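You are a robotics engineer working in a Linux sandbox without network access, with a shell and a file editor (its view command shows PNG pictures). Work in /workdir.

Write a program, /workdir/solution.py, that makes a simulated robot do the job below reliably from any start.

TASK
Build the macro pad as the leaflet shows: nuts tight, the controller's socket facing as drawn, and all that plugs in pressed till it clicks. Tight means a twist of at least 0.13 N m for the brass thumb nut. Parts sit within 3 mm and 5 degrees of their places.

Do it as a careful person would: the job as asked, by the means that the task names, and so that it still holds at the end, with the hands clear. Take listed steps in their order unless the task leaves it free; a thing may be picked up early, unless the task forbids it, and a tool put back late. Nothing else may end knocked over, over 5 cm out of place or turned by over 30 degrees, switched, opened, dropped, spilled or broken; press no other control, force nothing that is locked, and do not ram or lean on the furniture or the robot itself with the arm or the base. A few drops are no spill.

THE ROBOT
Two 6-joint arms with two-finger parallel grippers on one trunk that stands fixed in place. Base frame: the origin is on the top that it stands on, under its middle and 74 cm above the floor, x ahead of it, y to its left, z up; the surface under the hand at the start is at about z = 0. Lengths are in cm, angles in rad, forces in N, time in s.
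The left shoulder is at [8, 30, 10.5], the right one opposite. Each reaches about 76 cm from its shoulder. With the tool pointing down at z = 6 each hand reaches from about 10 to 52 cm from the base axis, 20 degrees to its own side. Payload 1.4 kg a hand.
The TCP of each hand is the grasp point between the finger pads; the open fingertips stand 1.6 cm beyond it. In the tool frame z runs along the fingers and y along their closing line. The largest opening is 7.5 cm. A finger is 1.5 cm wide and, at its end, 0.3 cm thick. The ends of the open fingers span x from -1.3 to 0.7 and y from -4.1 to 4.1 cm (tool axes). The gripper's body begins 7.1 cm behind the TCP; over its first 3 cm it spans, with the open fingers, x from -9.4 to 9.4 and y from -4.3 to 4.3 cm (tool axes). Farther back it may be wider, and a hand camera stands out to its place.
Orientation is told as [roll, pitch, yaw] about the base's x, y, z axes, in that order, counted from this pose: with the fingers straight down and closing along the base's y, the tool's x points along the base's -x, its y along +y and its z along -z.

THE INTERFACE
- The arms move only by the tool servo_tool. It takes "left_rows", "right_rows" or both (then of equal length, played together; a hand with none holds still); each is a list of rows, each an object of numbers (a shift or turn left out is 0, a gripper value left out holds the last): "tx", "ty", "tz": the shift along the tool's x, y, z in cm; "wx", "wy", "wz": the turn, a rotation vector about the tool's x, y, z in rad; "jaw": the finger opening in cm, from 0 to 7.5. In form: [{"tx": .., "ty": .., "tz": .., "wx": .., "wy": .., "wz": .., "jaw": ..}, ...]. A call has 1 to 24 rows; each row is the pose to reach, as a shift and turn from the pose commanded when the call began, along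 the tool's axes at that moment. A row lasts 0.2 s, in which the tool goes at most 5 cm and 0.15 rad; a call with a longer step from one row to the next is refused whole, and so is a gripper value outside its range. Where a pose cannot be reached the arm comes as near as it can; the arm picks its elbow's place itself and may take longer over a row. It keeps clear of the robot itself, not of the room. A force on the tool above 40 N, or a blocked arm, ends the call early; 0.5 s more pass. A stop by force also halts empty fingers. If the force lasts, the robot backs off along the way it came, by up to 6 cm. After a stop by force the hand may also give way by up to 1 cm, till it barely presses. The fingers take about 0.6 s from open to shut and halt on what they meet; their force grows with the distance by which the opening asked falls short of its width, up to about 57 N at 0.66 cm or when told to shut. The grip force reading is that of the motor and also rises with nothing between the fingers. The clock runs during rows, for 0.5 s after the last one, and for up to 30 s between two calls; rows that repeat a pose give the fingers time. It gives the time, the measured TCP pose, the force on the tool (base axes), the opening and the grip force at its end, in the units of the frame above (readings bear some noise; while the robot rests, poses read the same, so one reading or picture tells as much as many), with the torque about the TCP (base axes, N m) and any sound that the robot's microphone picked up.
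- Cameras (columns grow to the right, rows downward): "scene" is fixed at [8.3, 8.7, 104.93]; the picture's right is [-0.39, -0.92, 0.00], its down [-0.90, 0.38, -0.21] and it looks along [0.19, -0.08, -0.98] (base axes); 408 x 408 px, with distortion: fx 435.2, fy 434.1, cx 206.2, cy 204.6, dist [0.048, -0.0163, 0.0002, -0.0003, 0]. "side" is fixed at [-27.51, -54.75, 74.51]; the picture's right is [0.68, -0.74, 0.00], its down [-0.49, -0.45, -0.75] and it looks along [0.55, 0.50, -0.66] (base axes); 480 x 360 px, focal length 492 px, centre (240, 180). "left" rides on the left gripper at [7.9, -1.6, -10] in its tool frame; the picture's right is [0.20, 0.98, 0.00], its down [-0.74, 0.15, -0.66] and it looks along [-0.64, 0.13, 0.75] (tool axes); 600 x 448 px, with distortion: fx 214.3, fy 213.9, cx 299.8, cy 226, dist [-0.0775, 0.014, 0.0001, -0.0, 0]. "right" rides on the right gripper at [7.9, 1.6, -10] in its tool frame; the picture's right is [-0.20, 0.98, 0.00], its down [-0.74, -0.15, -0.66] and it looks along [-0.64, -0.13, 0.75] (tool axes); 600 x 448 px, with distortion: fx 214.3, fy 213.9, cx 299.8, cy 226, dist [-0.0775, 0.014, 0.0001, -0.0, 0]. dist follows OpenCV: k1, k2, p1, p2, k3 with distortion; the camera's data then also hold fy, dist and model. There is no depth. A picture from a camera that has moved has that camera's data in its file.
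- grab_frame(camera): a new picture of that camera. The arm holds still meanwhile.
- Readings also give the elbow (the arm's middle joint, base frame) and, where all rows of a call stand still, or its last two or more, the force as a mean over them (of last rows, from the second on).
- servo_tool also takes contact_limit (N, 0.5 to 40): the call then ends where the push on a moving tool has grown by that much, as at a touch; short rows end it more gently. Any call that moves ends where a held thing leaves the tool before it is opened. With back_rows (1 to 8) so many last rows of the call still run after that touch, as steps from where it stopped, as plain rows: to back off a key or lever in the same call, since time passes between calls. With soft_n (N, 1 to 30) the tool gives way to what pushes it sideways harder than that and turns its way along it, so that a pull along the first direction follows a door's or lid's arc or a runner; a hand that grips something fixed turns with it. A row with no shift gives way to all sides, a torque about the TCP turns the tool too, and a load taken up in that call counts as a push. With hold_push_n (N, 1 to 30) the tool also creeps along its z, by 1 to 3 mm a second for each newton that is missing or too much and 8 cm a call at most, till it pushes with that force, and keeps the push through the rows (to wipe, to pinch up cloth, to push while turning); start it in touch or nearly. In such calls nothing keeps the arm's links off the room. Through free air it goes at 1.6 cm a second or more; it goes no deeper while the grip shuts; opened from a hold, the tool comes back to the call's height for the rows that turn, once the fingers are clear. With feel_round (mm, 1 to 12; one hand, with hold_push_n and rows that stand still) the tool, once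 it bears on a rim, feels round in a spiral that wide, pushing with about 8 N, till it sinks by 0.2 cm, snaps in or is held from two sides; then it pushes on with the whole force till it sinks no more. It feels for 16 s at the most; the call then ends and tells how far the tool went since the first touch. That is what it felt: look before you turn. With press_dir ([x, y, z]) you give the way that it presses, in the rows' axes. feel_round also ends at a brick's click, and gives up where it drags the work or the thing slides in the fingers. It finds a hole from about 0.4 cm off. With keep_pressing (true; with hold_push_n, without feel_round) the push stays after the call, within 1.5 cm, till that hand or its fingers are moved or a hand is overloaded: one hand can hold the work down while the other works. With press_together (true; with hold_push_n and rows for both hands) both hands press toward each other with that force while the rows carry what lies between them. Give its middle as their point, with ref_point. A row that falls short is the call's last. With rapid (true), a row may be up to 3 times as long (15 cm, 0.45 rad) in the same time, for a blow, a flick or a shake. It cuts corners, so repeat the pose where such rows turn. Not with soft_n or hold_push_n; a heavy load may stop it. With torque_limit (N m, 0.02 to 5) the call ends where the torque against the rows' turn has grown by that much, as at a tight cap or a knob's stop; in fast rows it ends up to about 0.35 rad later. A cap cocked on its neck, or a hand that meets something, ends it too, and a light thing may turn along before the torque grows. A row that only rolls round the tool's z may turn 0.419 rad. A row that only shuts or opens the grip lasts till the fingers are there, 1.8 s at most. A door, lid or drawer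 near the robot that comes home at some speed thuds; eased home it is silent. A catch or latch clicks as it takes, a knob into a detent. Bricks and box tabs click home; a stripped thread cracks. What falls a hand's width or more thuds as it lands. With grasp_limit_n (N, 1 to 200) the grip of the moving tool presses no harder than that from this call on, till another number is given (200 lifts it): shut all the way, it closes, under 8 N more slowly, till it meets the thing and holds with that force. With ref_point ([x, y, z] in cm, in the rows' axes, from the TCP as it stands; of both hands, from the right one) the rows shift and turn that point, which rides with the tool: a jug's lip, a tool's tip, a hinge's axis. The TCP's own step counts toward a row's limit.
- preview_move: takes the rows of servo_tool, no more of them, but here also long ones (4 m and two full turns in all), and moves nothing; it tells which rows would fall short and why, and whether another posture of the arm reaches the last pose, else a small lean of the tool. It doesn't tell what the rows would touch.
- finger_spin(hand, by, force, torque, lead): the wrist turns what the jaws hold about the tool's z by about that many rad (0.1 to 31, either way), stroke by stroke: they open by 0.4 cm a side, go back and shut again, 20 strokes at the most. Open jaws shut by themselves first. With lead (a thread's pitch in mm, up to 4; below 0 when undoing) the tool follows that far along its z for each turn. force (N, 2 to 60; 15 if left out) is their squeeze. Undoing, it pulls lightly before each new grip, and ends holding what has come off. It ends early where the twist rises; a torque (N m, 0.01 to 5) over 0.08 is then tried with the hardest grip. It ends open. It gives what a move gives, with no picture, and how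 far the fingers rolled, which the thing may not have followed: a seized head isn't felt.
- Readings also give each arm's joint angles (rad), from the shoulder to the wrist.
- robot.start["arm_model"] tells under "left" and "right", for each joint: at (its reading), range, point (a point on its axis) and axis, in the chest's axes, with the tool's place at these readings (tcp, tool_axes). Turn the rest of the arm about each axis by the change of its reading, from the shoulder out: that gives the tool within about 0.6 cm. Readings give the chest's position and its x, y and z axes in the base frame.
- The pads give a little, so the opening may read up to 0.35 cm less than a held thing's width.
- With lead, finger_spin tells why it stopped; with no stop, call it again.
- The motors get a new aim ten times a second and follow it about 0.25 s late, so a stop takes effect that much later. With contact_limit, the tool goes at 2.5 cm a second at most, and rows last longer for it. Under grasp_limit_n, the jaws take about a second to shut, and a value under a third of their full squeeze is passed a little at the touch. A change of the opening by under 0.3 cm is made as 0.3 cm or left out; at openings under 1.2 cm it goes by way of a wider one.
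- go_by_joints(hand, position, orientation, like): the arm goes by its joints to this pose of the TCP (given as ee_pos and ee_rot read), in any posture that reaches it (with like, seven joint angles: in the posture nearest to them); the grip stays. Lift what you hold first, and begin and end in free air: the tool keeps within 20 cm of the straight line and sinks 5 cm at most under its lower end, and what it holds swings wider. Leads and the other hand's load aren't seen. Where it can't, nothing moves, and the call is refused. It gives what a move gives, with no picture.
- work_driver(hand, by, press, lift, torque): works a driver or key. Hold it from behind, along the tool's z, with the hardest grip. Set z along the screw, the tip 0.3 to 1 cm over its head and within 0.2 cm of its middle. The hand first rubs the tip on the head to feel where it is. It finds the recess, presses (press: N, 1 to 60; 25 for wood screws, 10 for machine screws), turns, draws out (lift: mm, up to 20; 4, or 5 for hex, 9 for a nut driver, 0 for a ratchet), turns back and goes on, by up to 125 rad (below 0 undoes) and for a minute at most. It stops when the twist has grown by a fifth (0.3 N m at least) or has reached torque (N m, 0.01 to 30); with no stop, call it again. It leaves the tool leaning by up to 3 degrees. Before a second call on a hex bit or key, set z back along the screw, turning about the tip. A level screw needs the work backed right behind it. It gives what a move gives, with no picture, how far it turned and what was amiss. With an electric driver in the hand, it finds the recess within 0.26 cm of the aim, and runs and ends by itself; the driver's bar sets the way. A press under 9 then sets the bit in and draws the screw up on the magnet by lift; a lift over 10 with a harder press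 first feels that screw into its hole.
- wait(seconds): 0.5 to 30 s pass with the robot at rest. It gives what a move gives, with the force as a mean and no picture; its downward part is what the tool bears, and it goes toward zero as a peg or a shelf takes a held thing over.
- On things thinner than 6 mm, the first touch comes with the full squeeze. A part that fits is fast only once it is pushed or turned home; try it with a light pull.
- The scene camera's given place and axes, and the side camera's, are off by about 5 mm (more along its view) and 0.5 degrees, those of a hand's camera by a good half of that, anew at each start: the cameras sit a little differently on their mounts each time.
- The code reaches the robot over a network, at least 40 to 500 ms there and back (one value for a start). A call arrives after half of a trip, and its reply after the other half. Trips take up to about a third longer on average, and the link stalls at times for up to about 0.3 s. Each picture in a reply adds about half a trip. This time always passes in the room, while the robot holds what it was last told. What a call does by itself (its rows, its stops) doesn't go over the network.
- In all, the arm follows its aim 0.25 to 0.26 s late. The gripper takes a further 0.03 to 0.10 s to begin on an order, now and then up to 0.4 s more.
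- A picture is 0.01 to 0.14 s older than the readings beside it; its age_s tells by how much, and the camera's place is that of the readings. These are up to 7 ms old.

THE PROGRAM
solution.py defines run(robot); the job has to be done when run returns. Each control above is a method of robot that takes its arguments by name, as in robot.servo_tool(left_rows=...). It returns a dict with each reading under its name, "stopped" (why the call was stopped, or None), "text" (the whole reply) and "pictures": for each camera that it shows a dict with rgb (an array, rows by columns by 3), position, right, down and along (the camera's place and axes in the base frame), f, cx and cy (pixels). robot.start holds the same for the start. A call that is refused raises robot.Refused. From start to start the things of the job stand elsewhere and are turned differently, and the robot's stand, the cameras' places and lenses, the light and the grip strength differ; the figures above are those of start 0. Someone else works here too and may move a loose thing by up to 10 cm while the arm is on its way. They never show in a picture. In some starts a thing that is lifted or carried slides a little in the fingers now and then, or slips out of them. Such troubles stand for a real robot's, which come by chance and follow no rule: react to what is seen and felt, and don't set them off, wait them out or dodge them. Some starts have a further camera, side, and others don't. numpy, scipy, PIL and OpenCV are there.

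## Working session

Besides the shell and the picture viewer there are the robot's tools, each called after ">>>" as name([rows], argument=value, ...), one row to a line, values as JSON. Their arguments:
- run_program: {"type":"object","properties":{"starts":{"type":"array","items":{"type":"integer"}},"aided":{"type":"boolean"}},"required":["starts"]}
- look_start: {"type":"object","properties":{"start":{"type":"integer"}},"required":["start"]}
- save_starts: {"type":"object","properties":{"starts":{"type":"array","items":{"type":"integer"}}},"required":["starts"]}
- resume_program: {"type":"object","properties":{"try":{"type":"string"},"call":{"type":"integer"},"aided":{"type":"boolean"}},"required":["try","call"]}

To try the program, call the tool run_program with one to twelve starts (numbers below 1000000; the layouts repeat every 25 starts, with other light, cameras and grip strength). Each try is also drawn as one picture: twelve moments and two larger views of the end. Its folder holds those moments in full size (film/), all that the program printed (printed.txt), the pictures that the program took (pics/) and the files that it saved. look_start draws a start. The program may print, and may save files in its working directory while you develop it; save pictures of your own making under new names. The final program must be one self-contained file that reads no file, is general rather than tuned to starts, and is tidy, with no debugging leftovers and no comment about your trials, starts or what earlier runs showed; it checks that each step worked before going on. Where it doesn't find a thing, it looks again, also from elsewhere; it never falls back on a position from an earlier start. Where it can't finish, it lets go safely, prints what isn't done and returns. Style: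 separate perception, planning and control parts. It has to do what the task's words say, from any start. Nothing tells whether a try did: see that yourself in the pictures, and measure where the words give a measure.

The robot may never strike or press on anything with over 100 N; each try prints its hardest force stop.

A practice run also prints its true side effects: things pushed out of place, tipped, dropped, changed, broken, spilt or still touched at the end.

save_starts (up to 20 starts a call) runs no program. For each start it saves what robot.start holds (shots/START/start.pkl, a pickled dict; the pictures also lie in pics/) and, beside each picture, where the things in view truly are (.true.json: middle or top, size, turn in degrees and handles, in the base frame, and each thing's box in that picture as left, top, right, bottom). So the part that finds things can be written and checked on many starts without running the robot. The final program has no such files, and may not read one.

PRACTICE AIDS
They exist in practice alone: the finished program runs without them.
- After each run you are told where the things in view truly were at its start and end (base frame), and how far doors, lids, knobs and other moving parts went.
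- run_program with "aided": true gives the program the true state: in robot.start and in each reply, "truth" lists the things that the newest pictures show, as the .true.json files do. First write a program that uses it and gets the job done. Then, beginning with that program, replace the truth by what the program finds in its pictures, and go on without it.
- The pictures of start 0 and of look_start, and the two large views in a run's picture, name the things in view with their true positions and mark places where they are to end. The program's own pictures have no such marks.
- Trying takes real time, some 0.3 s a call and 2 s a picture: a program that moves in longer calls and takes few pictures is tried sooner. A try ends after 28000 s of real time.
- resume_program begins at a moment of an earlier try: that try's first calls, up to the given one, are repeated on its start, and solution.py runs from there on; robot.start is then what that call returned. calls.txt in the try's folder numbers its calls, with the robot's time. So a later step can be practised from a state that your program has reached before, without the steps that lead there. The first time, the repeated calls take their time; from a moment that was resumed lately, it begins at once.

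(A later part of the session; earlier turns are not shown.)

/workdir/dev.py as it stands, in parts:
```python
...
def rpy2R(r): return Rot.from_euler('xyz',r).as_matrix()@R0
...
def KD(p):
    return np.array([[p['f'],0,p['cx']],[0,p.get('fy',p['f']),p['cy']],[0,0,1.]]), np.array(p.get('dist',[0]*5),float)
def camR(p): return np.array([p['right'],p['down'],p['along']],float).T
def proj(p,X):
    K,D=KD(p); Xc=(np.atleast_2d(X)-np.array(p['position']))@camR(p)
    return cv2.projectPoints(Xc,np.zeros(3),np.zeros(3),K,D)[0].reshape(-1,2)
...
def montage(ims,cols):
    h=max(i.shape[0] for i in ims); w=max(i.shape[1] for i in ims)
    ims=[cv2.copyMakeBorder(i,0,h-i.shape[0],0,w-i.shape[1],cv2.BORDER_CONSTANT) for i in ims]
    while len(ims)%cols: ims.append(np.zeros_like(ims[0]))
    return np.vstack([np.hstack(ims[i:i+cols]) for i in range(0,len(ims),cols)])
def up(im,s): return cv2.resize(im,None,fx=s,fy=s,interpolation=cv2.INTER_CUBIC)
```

View /workdir/v/leaf0.png

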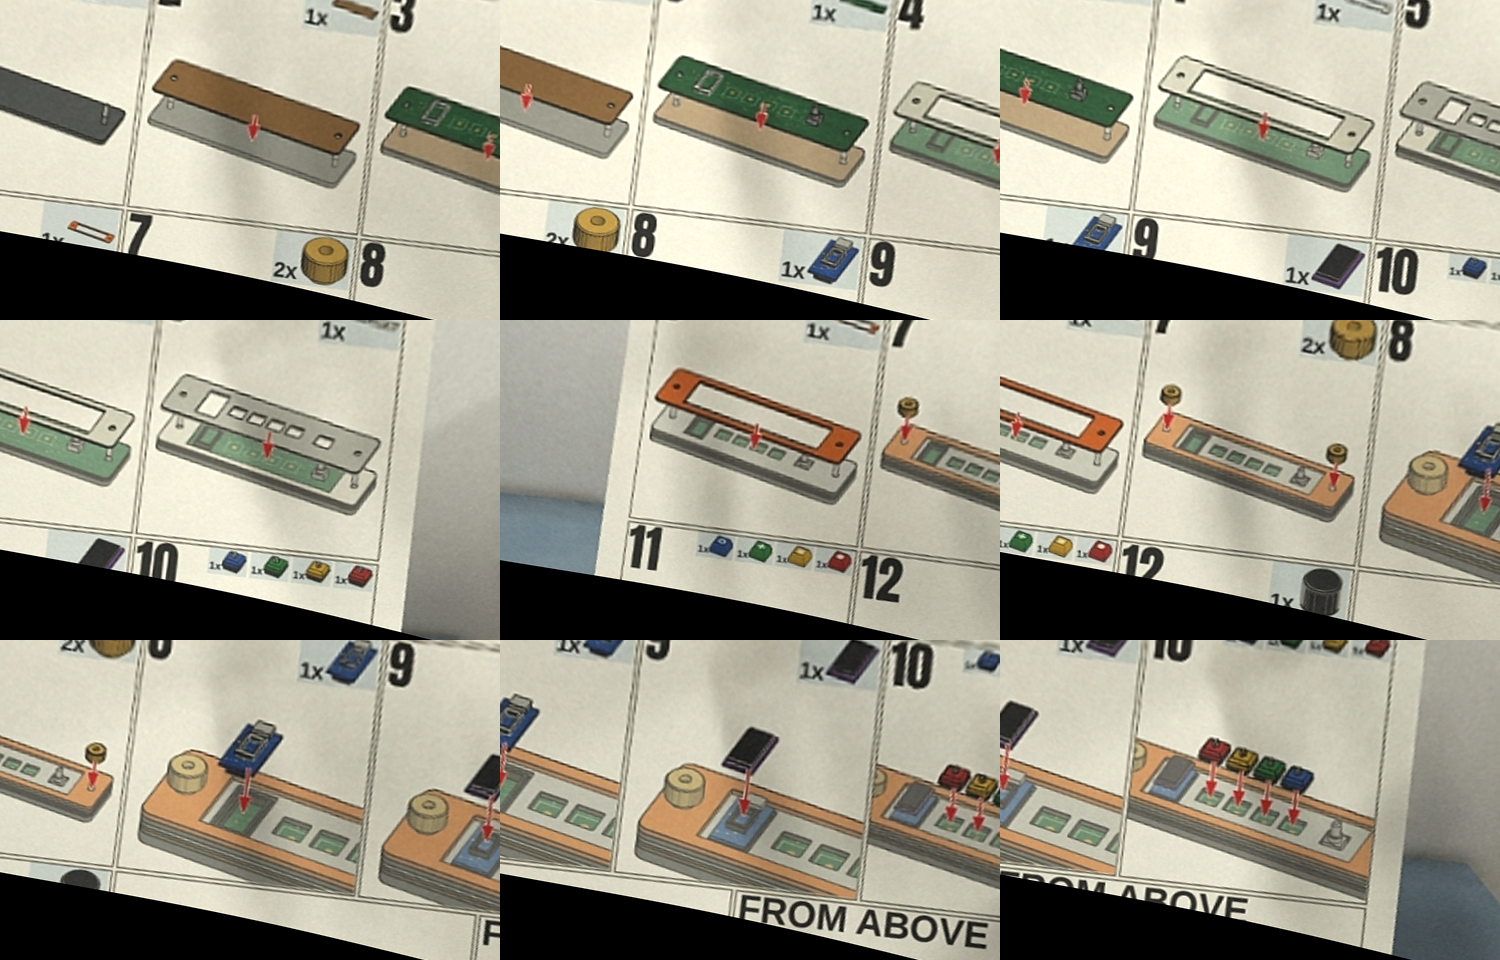

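View /workdir/v/leaf1.png

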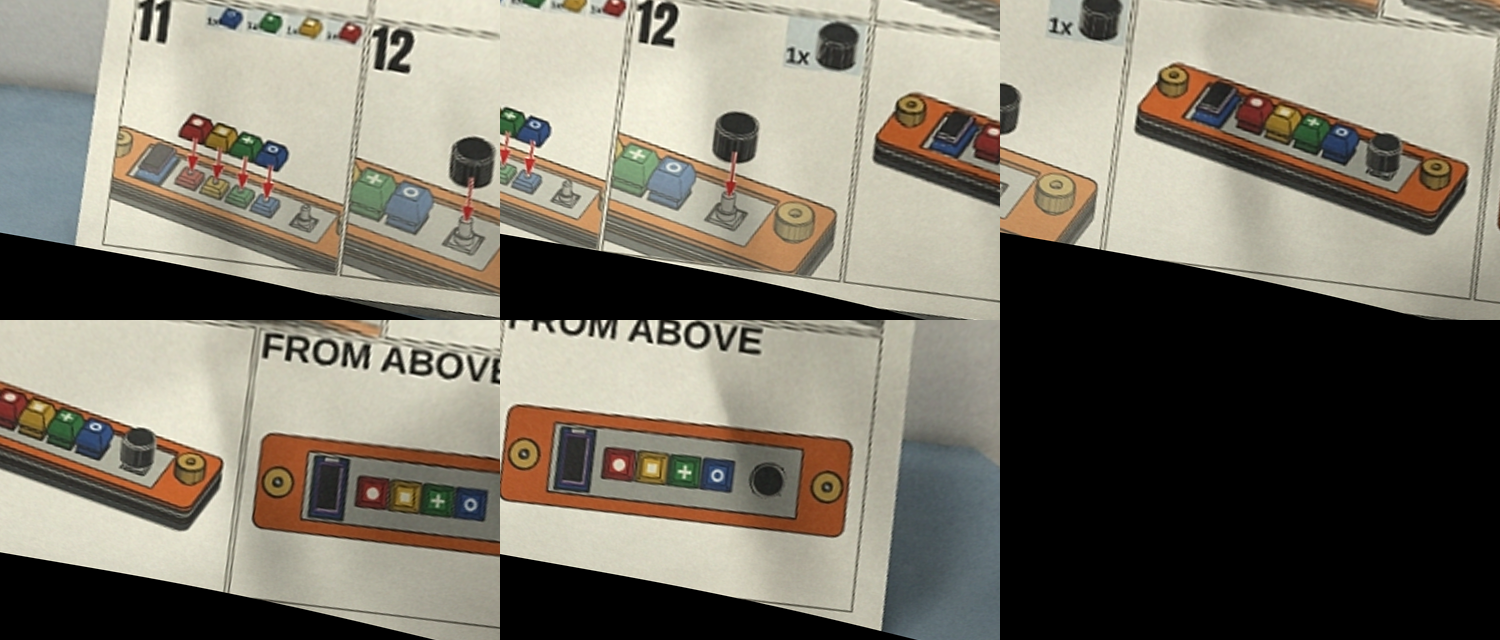

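```bash
cd /workdir; cat > solution.py <<'E'
import sys; sys.path.insert(0,'/workdir')
from dev import *
def run(robot):
    log=[]
    def look(hand,P,yaw,pitch=0,z=5,off=3):
        R=rpy2R([0,pitch,yaw])
        fw=np.array([np.cos(yaw),np.sin(yaw),0])
        cam_off=R@np.array([7.9,1.6 if hand=='right' else -1.6,-10])
        tcp=np.array([P[0],P[1],0])-fw*off-cam_off*[1,1,0]; tcp[2]=z
        try:
            r=robot.go_by_joints(hand=hand,position=tcp.tolist(),orientation=[0,pitch,yaw])
            r=robot.wait(seconds=0.5)
            g=robot.grab_frame(camera=hand); r['pictures']=g['pictures']; r['P']=P; r['hand']=hand; log.append(r)
            print(P,tcp.round(1),r[hand+'_ee_pos'],r['stopped'])
        except robot.Refused as e: print('refused',P,e)
    robot.go_by_joints(hand='right',position=[35,-25,12],orientation=[0,0,0])
    look('right',(28.8,-26.6),-0.4,0,8,0+8)
    look('right',(23,-24),-0.4,0,7,2)
    look('right',(28.8,-26.6),-0.4,0,7,2)
    look('right',(34,-29),-0.4,0,7,2)
    look('right',(28.8,-26.6),1.17,0,7,2)
    look('right',(28.1,-15.5),0.5,0,4.5,2)
    look('right',(28.1,-15.5),0.5,-0.5,4.5,6)
    look('right',(28.1,-15.5),2.1,-0.5,4.5,6)
    look('right',(28.1,-15.5),-1.0,-0.5,6,6)
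    look('right',(21,-17.4),1.25,0,4.5,2)
    look('right',(21,-17.4),1.25,-0.5,4.5,6)
    look('right',(33.3,-2.3),0.8,0,4.5,2)
    look('right',(33.3,-2.3),0.8,-0.5,4.5,6)
    look('right',(39.6,-8),0,0,5,1)
    look('right',(16.6,-5.4),1.65,0,6,1)
    look('right',(16.6,-5.4),1.65,-0.5,6,7)
    look('right',(16.6,-5.4),0.08,0,6,8)
    look('right',(39.1,-31.6),0,0,6,1)
    robot.go_by_joints(hand='right',position=[35,-28,12],orientation=[0,0,0])
    look('left',(24.5,13),0,0,5,1)
    look('left',(24.5,13),-1.52,0,5,8)
    look('left',(39.6,15.5),0,0,5,1)
    look('left',(30.6,11.4),-0.5,-0.5,4.5,6)
    look('left',(7.1,9),-0.9,0,5,3)
    look('left',(7.1,9),-0.9,-0.5,5,6)
    look('left',(7.1,9),-2.4,0,8,6)
    pickle.dump(log,open('log.pkl','wb'))
E
```

```text
(no output)
```

>>> run_program(starts=[0])

```text
start 0: the program ran to its end; ended at 73 s after 75 calls; force stops 0; side effects: none; picture: runs/005_start0/film.png
truly, at the start (base frame, cm): macro pad base middle [16.6, -5.4, 1.6], turned 5.0 degrees; cork sheet middle [39.6, -8.0, 1.3], turned -90.0 degrees; green circuit board middle [28.8, -26.6, 2.4], turned -23.0 degrees; white spacer middle [39.1, -31.6, 1.3], turned -87.0 degrees; macro pad switch plate middle [24.5, 13.0, 1.4], turned -87.0 degrees; orange top frame middle [39.6, 15.5, 1.4], turned -90.0 degrees; brass thumb nut middle [46.7, -38.0, 0.7], turned -114.0 degrees; brass thumb nut middle [30.6, 11.4, 0.7], turned 44.0 degrees; blue controller board middle [28.1, -15.5, 0.6], turned -151.0 degrees; small display middle [7.1, 9.0, 0.5], turned 38.0 degrees; red key switch middle [46.5, -28.1, 0.8], turned 164.0 degrees; yellow key switch middle [21.0, -17.4, 0.8], turned 162.0 degrees; green key switch middle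 [31.6, 3.0, 0.8], turned -57.0 degrees; blue key switch middle [33.3, -10.3, 0.8], turned -74.0 degrees; red keycap middle [17.5, 5.0, 0.6], turned 142.0 degrees; yellow keycap middle [33.3, -2.3, 0.6], turned 136.0 degrees
truly, at the end (base frame, cm): macro pad base middle [16.6, -5.4, 1.6], turned 5.0 degrees; cork sheet middle [39.6, -8.0, 1.3], turned -90.0 degrees; green circuit board middle [28.8, -26.6, 2.4], turned -23.0 degrees; white spacer middle [39.1, -31.6, 1.3], turned -87.0 degrees; macro pad switch plate middle [24.5, 13.0, 1.4], turned -87.0 degrees; orange top frame middle [39.6, 15.5, 1.4], turned -90.0 degrees; brass thumb nut middle [46.7, -38.0, 0.7], turned -114.0 degrees; brass thumb nut middle [30.6, 11.4, 0.7], turned 44.0 degrees; blue controller board middle [29.8, -5.9, 0.6], turned -138.0 degrees; small display middle [7.1, 9.0, 0.5], turned 38.0 degrees; red key switch middle [46.5, -28.1, 0.8], turned 164.0 degrees; yellow key switch middle [21.0, -17.4, 0.8], turned 162.0 degrees; green key switch middle [31.6, 3.0, 0.8], turned -57.0 degrees; blue key switch middle [33.3, -10.3, 0.8], turned -74.0 degrees; red keycap middle [17.5, 5.0, 0.6], turned 142.0 degrees; yellow keycap middle [33.3, -2.3, 0.6], turned 136.0 degrees
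(28.8, -26.6) [ 28.1 -28.    8. ] [28.1, -27.98, 8.02] None
(23, -24) [ 27.8 -27.8   7. ] [27.8, -27.84, 7.0] None
(28.8, -26.6) [ 33.6 -30.4   7. ] [33.66, -30.26, 7.0] None
(34, -29) [ 38.8 -32.8   7. ] [38.88, -32.69, 7.06] None
(28.8, -26.6) [ 32.6 -21.8   7. ] [32.54, -21.67, 6.96] None
(28.1, -15.5) [ 34.  -14.1   4.5] [33.95, -14.29, 4.63] None
(28.1, -15.5) [ 33.9 -14.2   4.5] [33.89, -14.11, 4.43] None
(28.1, -15.5) [26.6 -9.7  4.5] [26.69, -9.82, 4.5] None
(28.1, -15.5) [ 29.8 -21.2   6. ] [29.93, -21.02, 5.94] None
(21, -17.4) [ 24.4 -12.3   4.5] [24.3, -12.63, 4.57] None
(21, -17.4) [ 24.3 -12.5   4.5] [24.22, -12.5, 4.43] None
(33.3, -2.3) [38.6  0.8  4.5] [38.69, 0.83, 4.71] None
(33.3, -2.3) [38.4  0.7  4.5] [38.42, 0.71, 4.24] None
(39.6, -8) [46.5 -9.6  5. ] [46.61, -9.53, 5.22] None
(16.6, -5.4) [17.6  1.6  6. ] [17.46, 1.66, 5.73] None
(16.6, -5.4) [17.8 -0.6  6. ] [17.82, -0.47, 5.96] None
(16.6, -5.4) [16.6 -7.   6. ] [16.51, -7.0, 5.96] None
(39.1, -31.6) [ 46.  -33.2   6. ] [46.09, -33.61, 6.13] None
(24.5, 13) [31.4 14.6  5. ] [31.43, 14.53, 4.89] None
(24.5, 13) [26.1 13.2  5. ] [26.12, 13.18, 4.9] None
(39.6, 15.5) [46.5 17.1  5. ] [46.64, 17.19, 5.16] None
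(30.6, 11.4) [36.4 10.1  4.5] [36.44, 9.97, 4.37] None
(7.1, 9) [11.4  6.2  5. ] [11.45, 6.23, 4.76] None
(7.1, 9) [11.9  5.5  5. ] [11.9, 5.43, 4.99] None
refused (7.1, 9) it found no way there; nothing moved
```

```bash
cd /workdir; cat >> dev.py <<'E'
def ortho(p,c,yaw,w,h,S,z):
    """top view centred on c; image right = direction yaw"""
    ex=np.array([np.cos(yaw),np.sin(yaw),0]); ey=np.array([-np.sin(yaw),np.cos(yaw),0])
    a,b=np.meshgrid((np.arange(int(w*S))-(int(w*S)-1)/2)/S,-(np.arange(int(h*S))-(int(h*S)-1)/2)/S)
    X=np.array([c[0],c[1],z])+a[...,None]*ex+b[...,None]*ey
    uv=proj(p,X.reshape(-1,3)).reshape(*a.shape,2).astype(np.float32)
    return cv2.remap(np.ascontiguousarray(p['rgb'][:,:,::-1]),uv[...,0],uv[...,1],cv2.INTER_CUBIC)
E
python3 -c "
from dev import *
L=pickle.load(open('runs/005_start0/log.pkl','rb'))
ims=[L[i]['pictures'][L[i]['hand']]['rgb'][:,:,::-1] for i in (0,4,14,16,18,19)]
cv2.imwrite('v/a.png',montage(ims,3))
"
```

```text
(no output)
```

View /workdir/v/a.png

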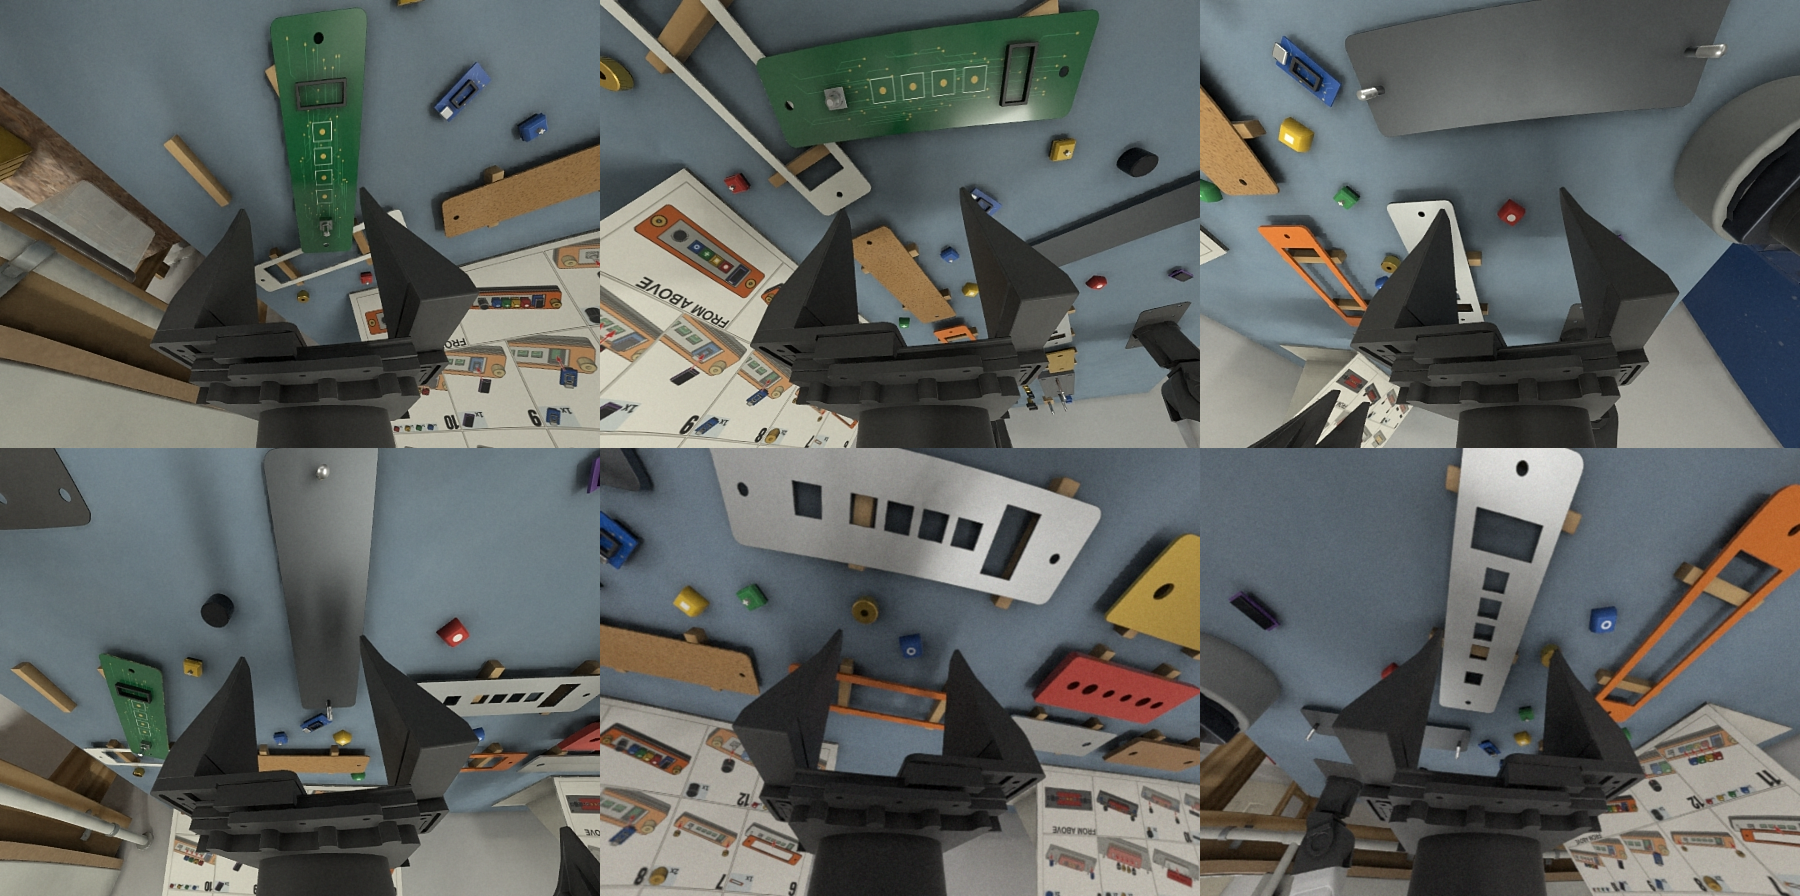

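```bash
cd /workdir; python3 -c "
from dev import *
L=pickle.load(open('runs/005_start0/log.pkl','rb'))
ims=[]
def crop(i,uv,r=50,s=4):
    im=L[i]['pictures'][L[i]['hand']]['rgb'][:,:,::-1]
    im=cv2.copyMakeBorder(im,100,100,100,100,0); u,v=int(uv[0])+100,int(uv[1])+100
    o=up(im[v-r:v+r,u-r:u+r],200/r*0.9); cv2.putText(o,str(i),(5,20),0,.7,(0,255,255),2); return o
for i in (5,6,7,8,9,10,11,12,21,22,23):
    p=L[i]['pictures'][L[i]['hand']]; uv=proj(p,[*L[i]['P'],0.6])[0]; ims.append(crop(i,uv,55))
ims+= [crop(14,(108,70)),crop(14,(170,93),30),crop(4,(235,98),30),crop(4,(418,72),45)]
cv2.imwrite('v/a.png',montage(ims,5))
"
```

```text
(no output)
```

View /workdir/v/a.png

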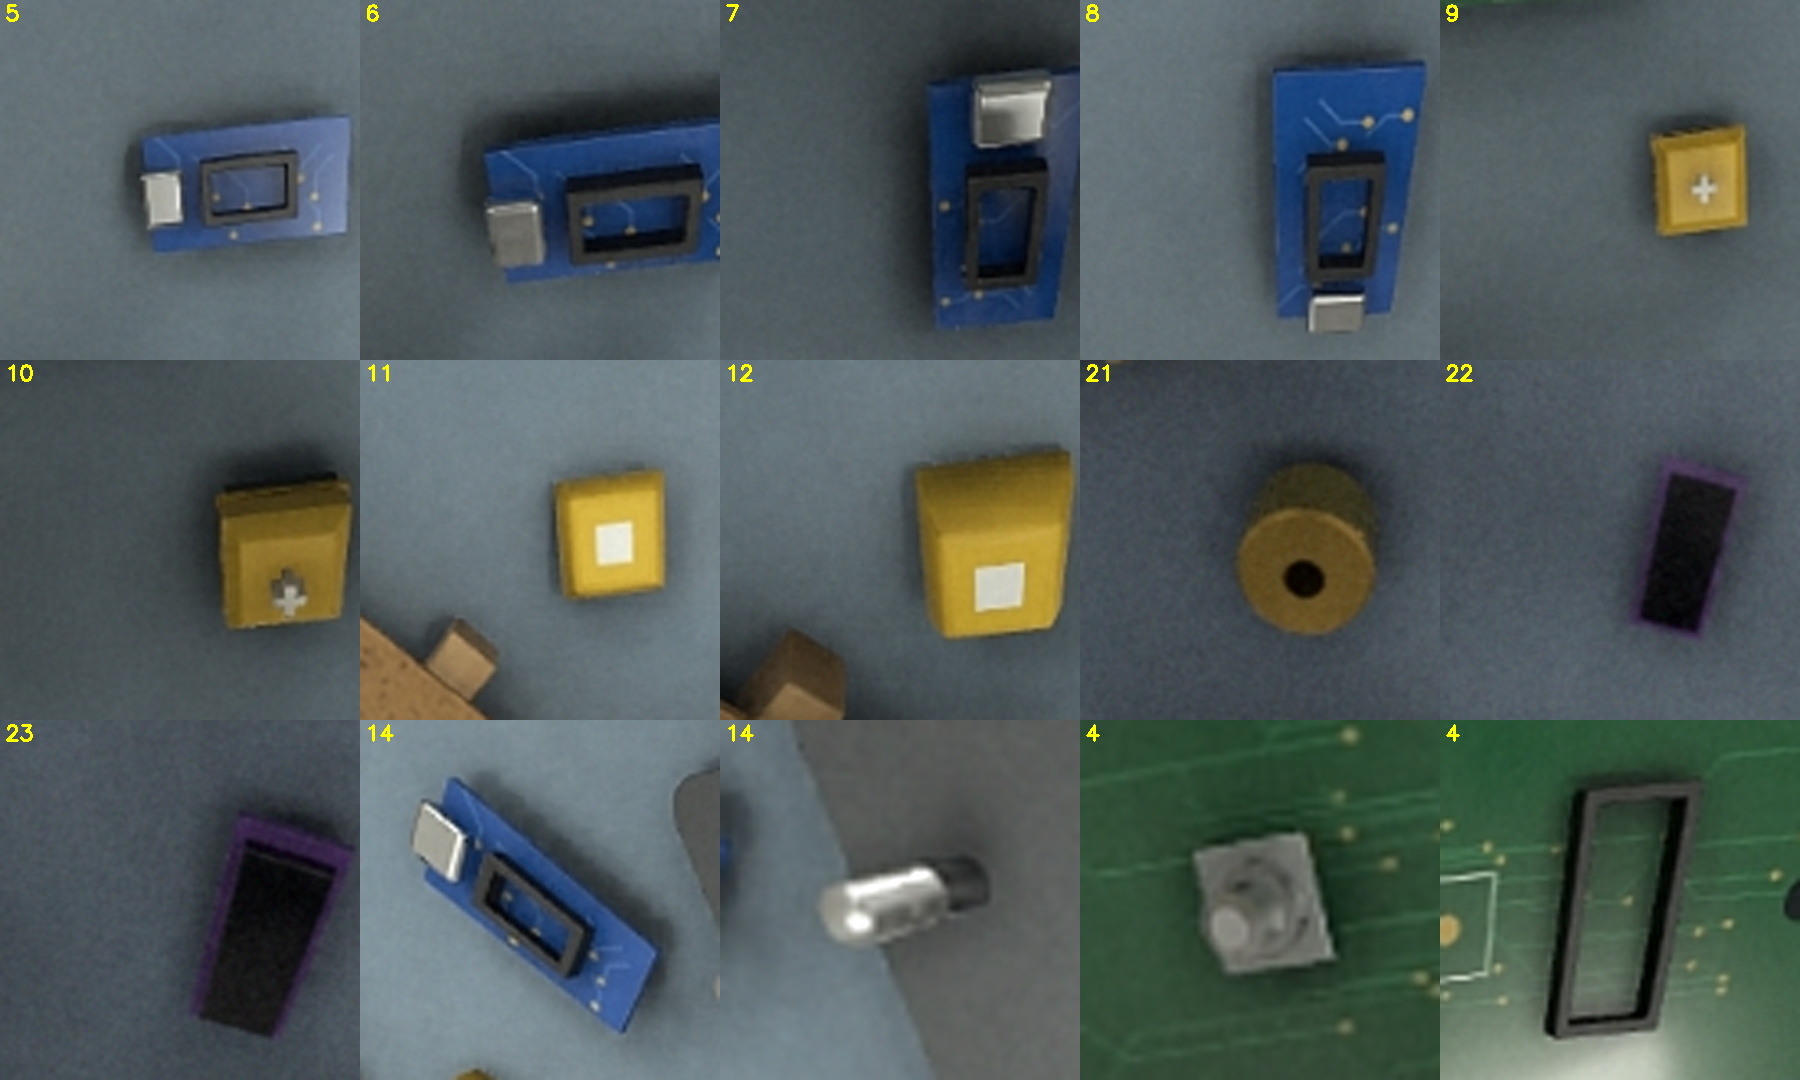

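```bash
cd /workdir; cat > study1.py <<'E'
from dev import *
from scipy.optimize import least_squares
from scipy.ndimage import map_coordinates
L=pickle.load(open('runs/005_start0/log.pkl','rb'))
def rrect(l,w,r,step=0.4):
    P=[];N=[]
    for s,(a,b) in enumerate(((l,w),(w,l),(l,w),(w,l))):
        n=np.array([np.sin(s*np.pi/2),-np.cos(s*np.pi/2)]); t=np.array([-n[1],n[0]])
        for u in np.linspace(-a/2+r+.1,a/2-r-.1,int(a/step)): P.append(n*b/2+t*u);N.append(n)
    return np.array(P),np.array(N)
def fit(p,corners,thick):
    K,D=KD(p); obj=np.array([[-10,-2.8,0],[10,-2.8,0],[10,2.8,0],[-10,2.8,0]],float)
    ok,rv,tv=cv2.solvePnP(obj,np.array(corners,float),K,D,flags=cv2.SOLVEPNP_IPPE)
    x=np.r_[rv.ravel(),tv.ravel()]
    P,N=rrect(20,5.6,.8); P=np.c_[P,0*P[:,0]];N=np.c_[N,0*N[:,0]]
    im=cv2.GaussianBlur(p['rgb'].astype(np.float32),(0,0),.7)
    pr=lambda x,X: cv2.projectPoints(X,x[:3],x[3:],K,D)[0].reshape(-1,2)
    for rng in (8,5,3,2,2):
        uv=pr(x,P); t=pr(x,P+np.cross([0,0,1],N)*.01)-uv; t/=np.linalg.norm(t,axis=1)[:,None]; n=np.c_[t[:,1],-t[:,0]]
        s=np.arange(-rng,rng+.01,.1); q=uv[:,None]+n[:,None]*s[None,:,None]
        v=np.stack([map_coordinates(im[...,c],[q[...,1],q[...,0]],order=3,mode='nearest') for c in range(3)],-1)
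        g=np.linalg.norm(np.gradient(v,axis=1),axis=2); k=g.argmax(1); tgt=q[np.arange(len(k)),k]
        ok=(uv>3).all(1)&(uv<[596,444]).all(1)
        r=least_squares(lambda x:((pr(x,P)-tgt)*n).sum(1)[ok],x,loss='cauchy',f_scale=.4); x=r.x
    print('med res',np.median(np.abs(r.fun)))
    R=Rot.from_rotvec(x[:3]).as_matrix()
    q=dict(p); q['position']=-R.T@x[3:]; q['right'],q['down'],q['along']=R
    return q
def grid(im,S,w,h):
    im=im.copy()
    for a in range(-10,11):
        u=int(round((a+w/2)*S-.5)); cv2.line(im,(u,0),(u,12),(0,255,255)); cv2.putText(im,str(a),(u-5,26),0,.4,(0,255,255))
    for b in range(-3,4):
        v=int(round((h/2-b)*S-.5)); cv2.line(im,(0,v),(12,v),(0,255,255))
    return im
if __name__=='__main__':
    out=[]
    for i,c in ((4,[(474,113),(186,149),(155,56),(503,8)]),(18,[(451,608),(136,540),(107,422),(506,506)])):
        p=L[i]['pictures'][L[i]['hand']]
        c=np.array(c,float); 
        if i==18: c[:,1]-=448
        q=fit(p,c[[3,2,1,0]],.2); print(q['position'],camR(q).T@[0,0,1],camR(p).T@[0,0,1])
        out.append(grid(ortho(q,(0,0),0,22,7,80,0),80,22,7))
    cv2.imwrite('v/a.png',np.vstack(out))
E
python3 study1.py
```

```text
med res 0.19946783895847126
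[ 0.98495461 -1.80306981 15.58294124] [-0.00950513  0.64777995 -0.7617682 ] [ 0.0095  0.6568 -0.754 ]
med res 0.10203299578012645
[ 0.25625142 -1.43135224 13.7156954 ] [-0.03568794  0.67843177 -0.73379609] [ 0.0019  0.6524 -0.7579]
```

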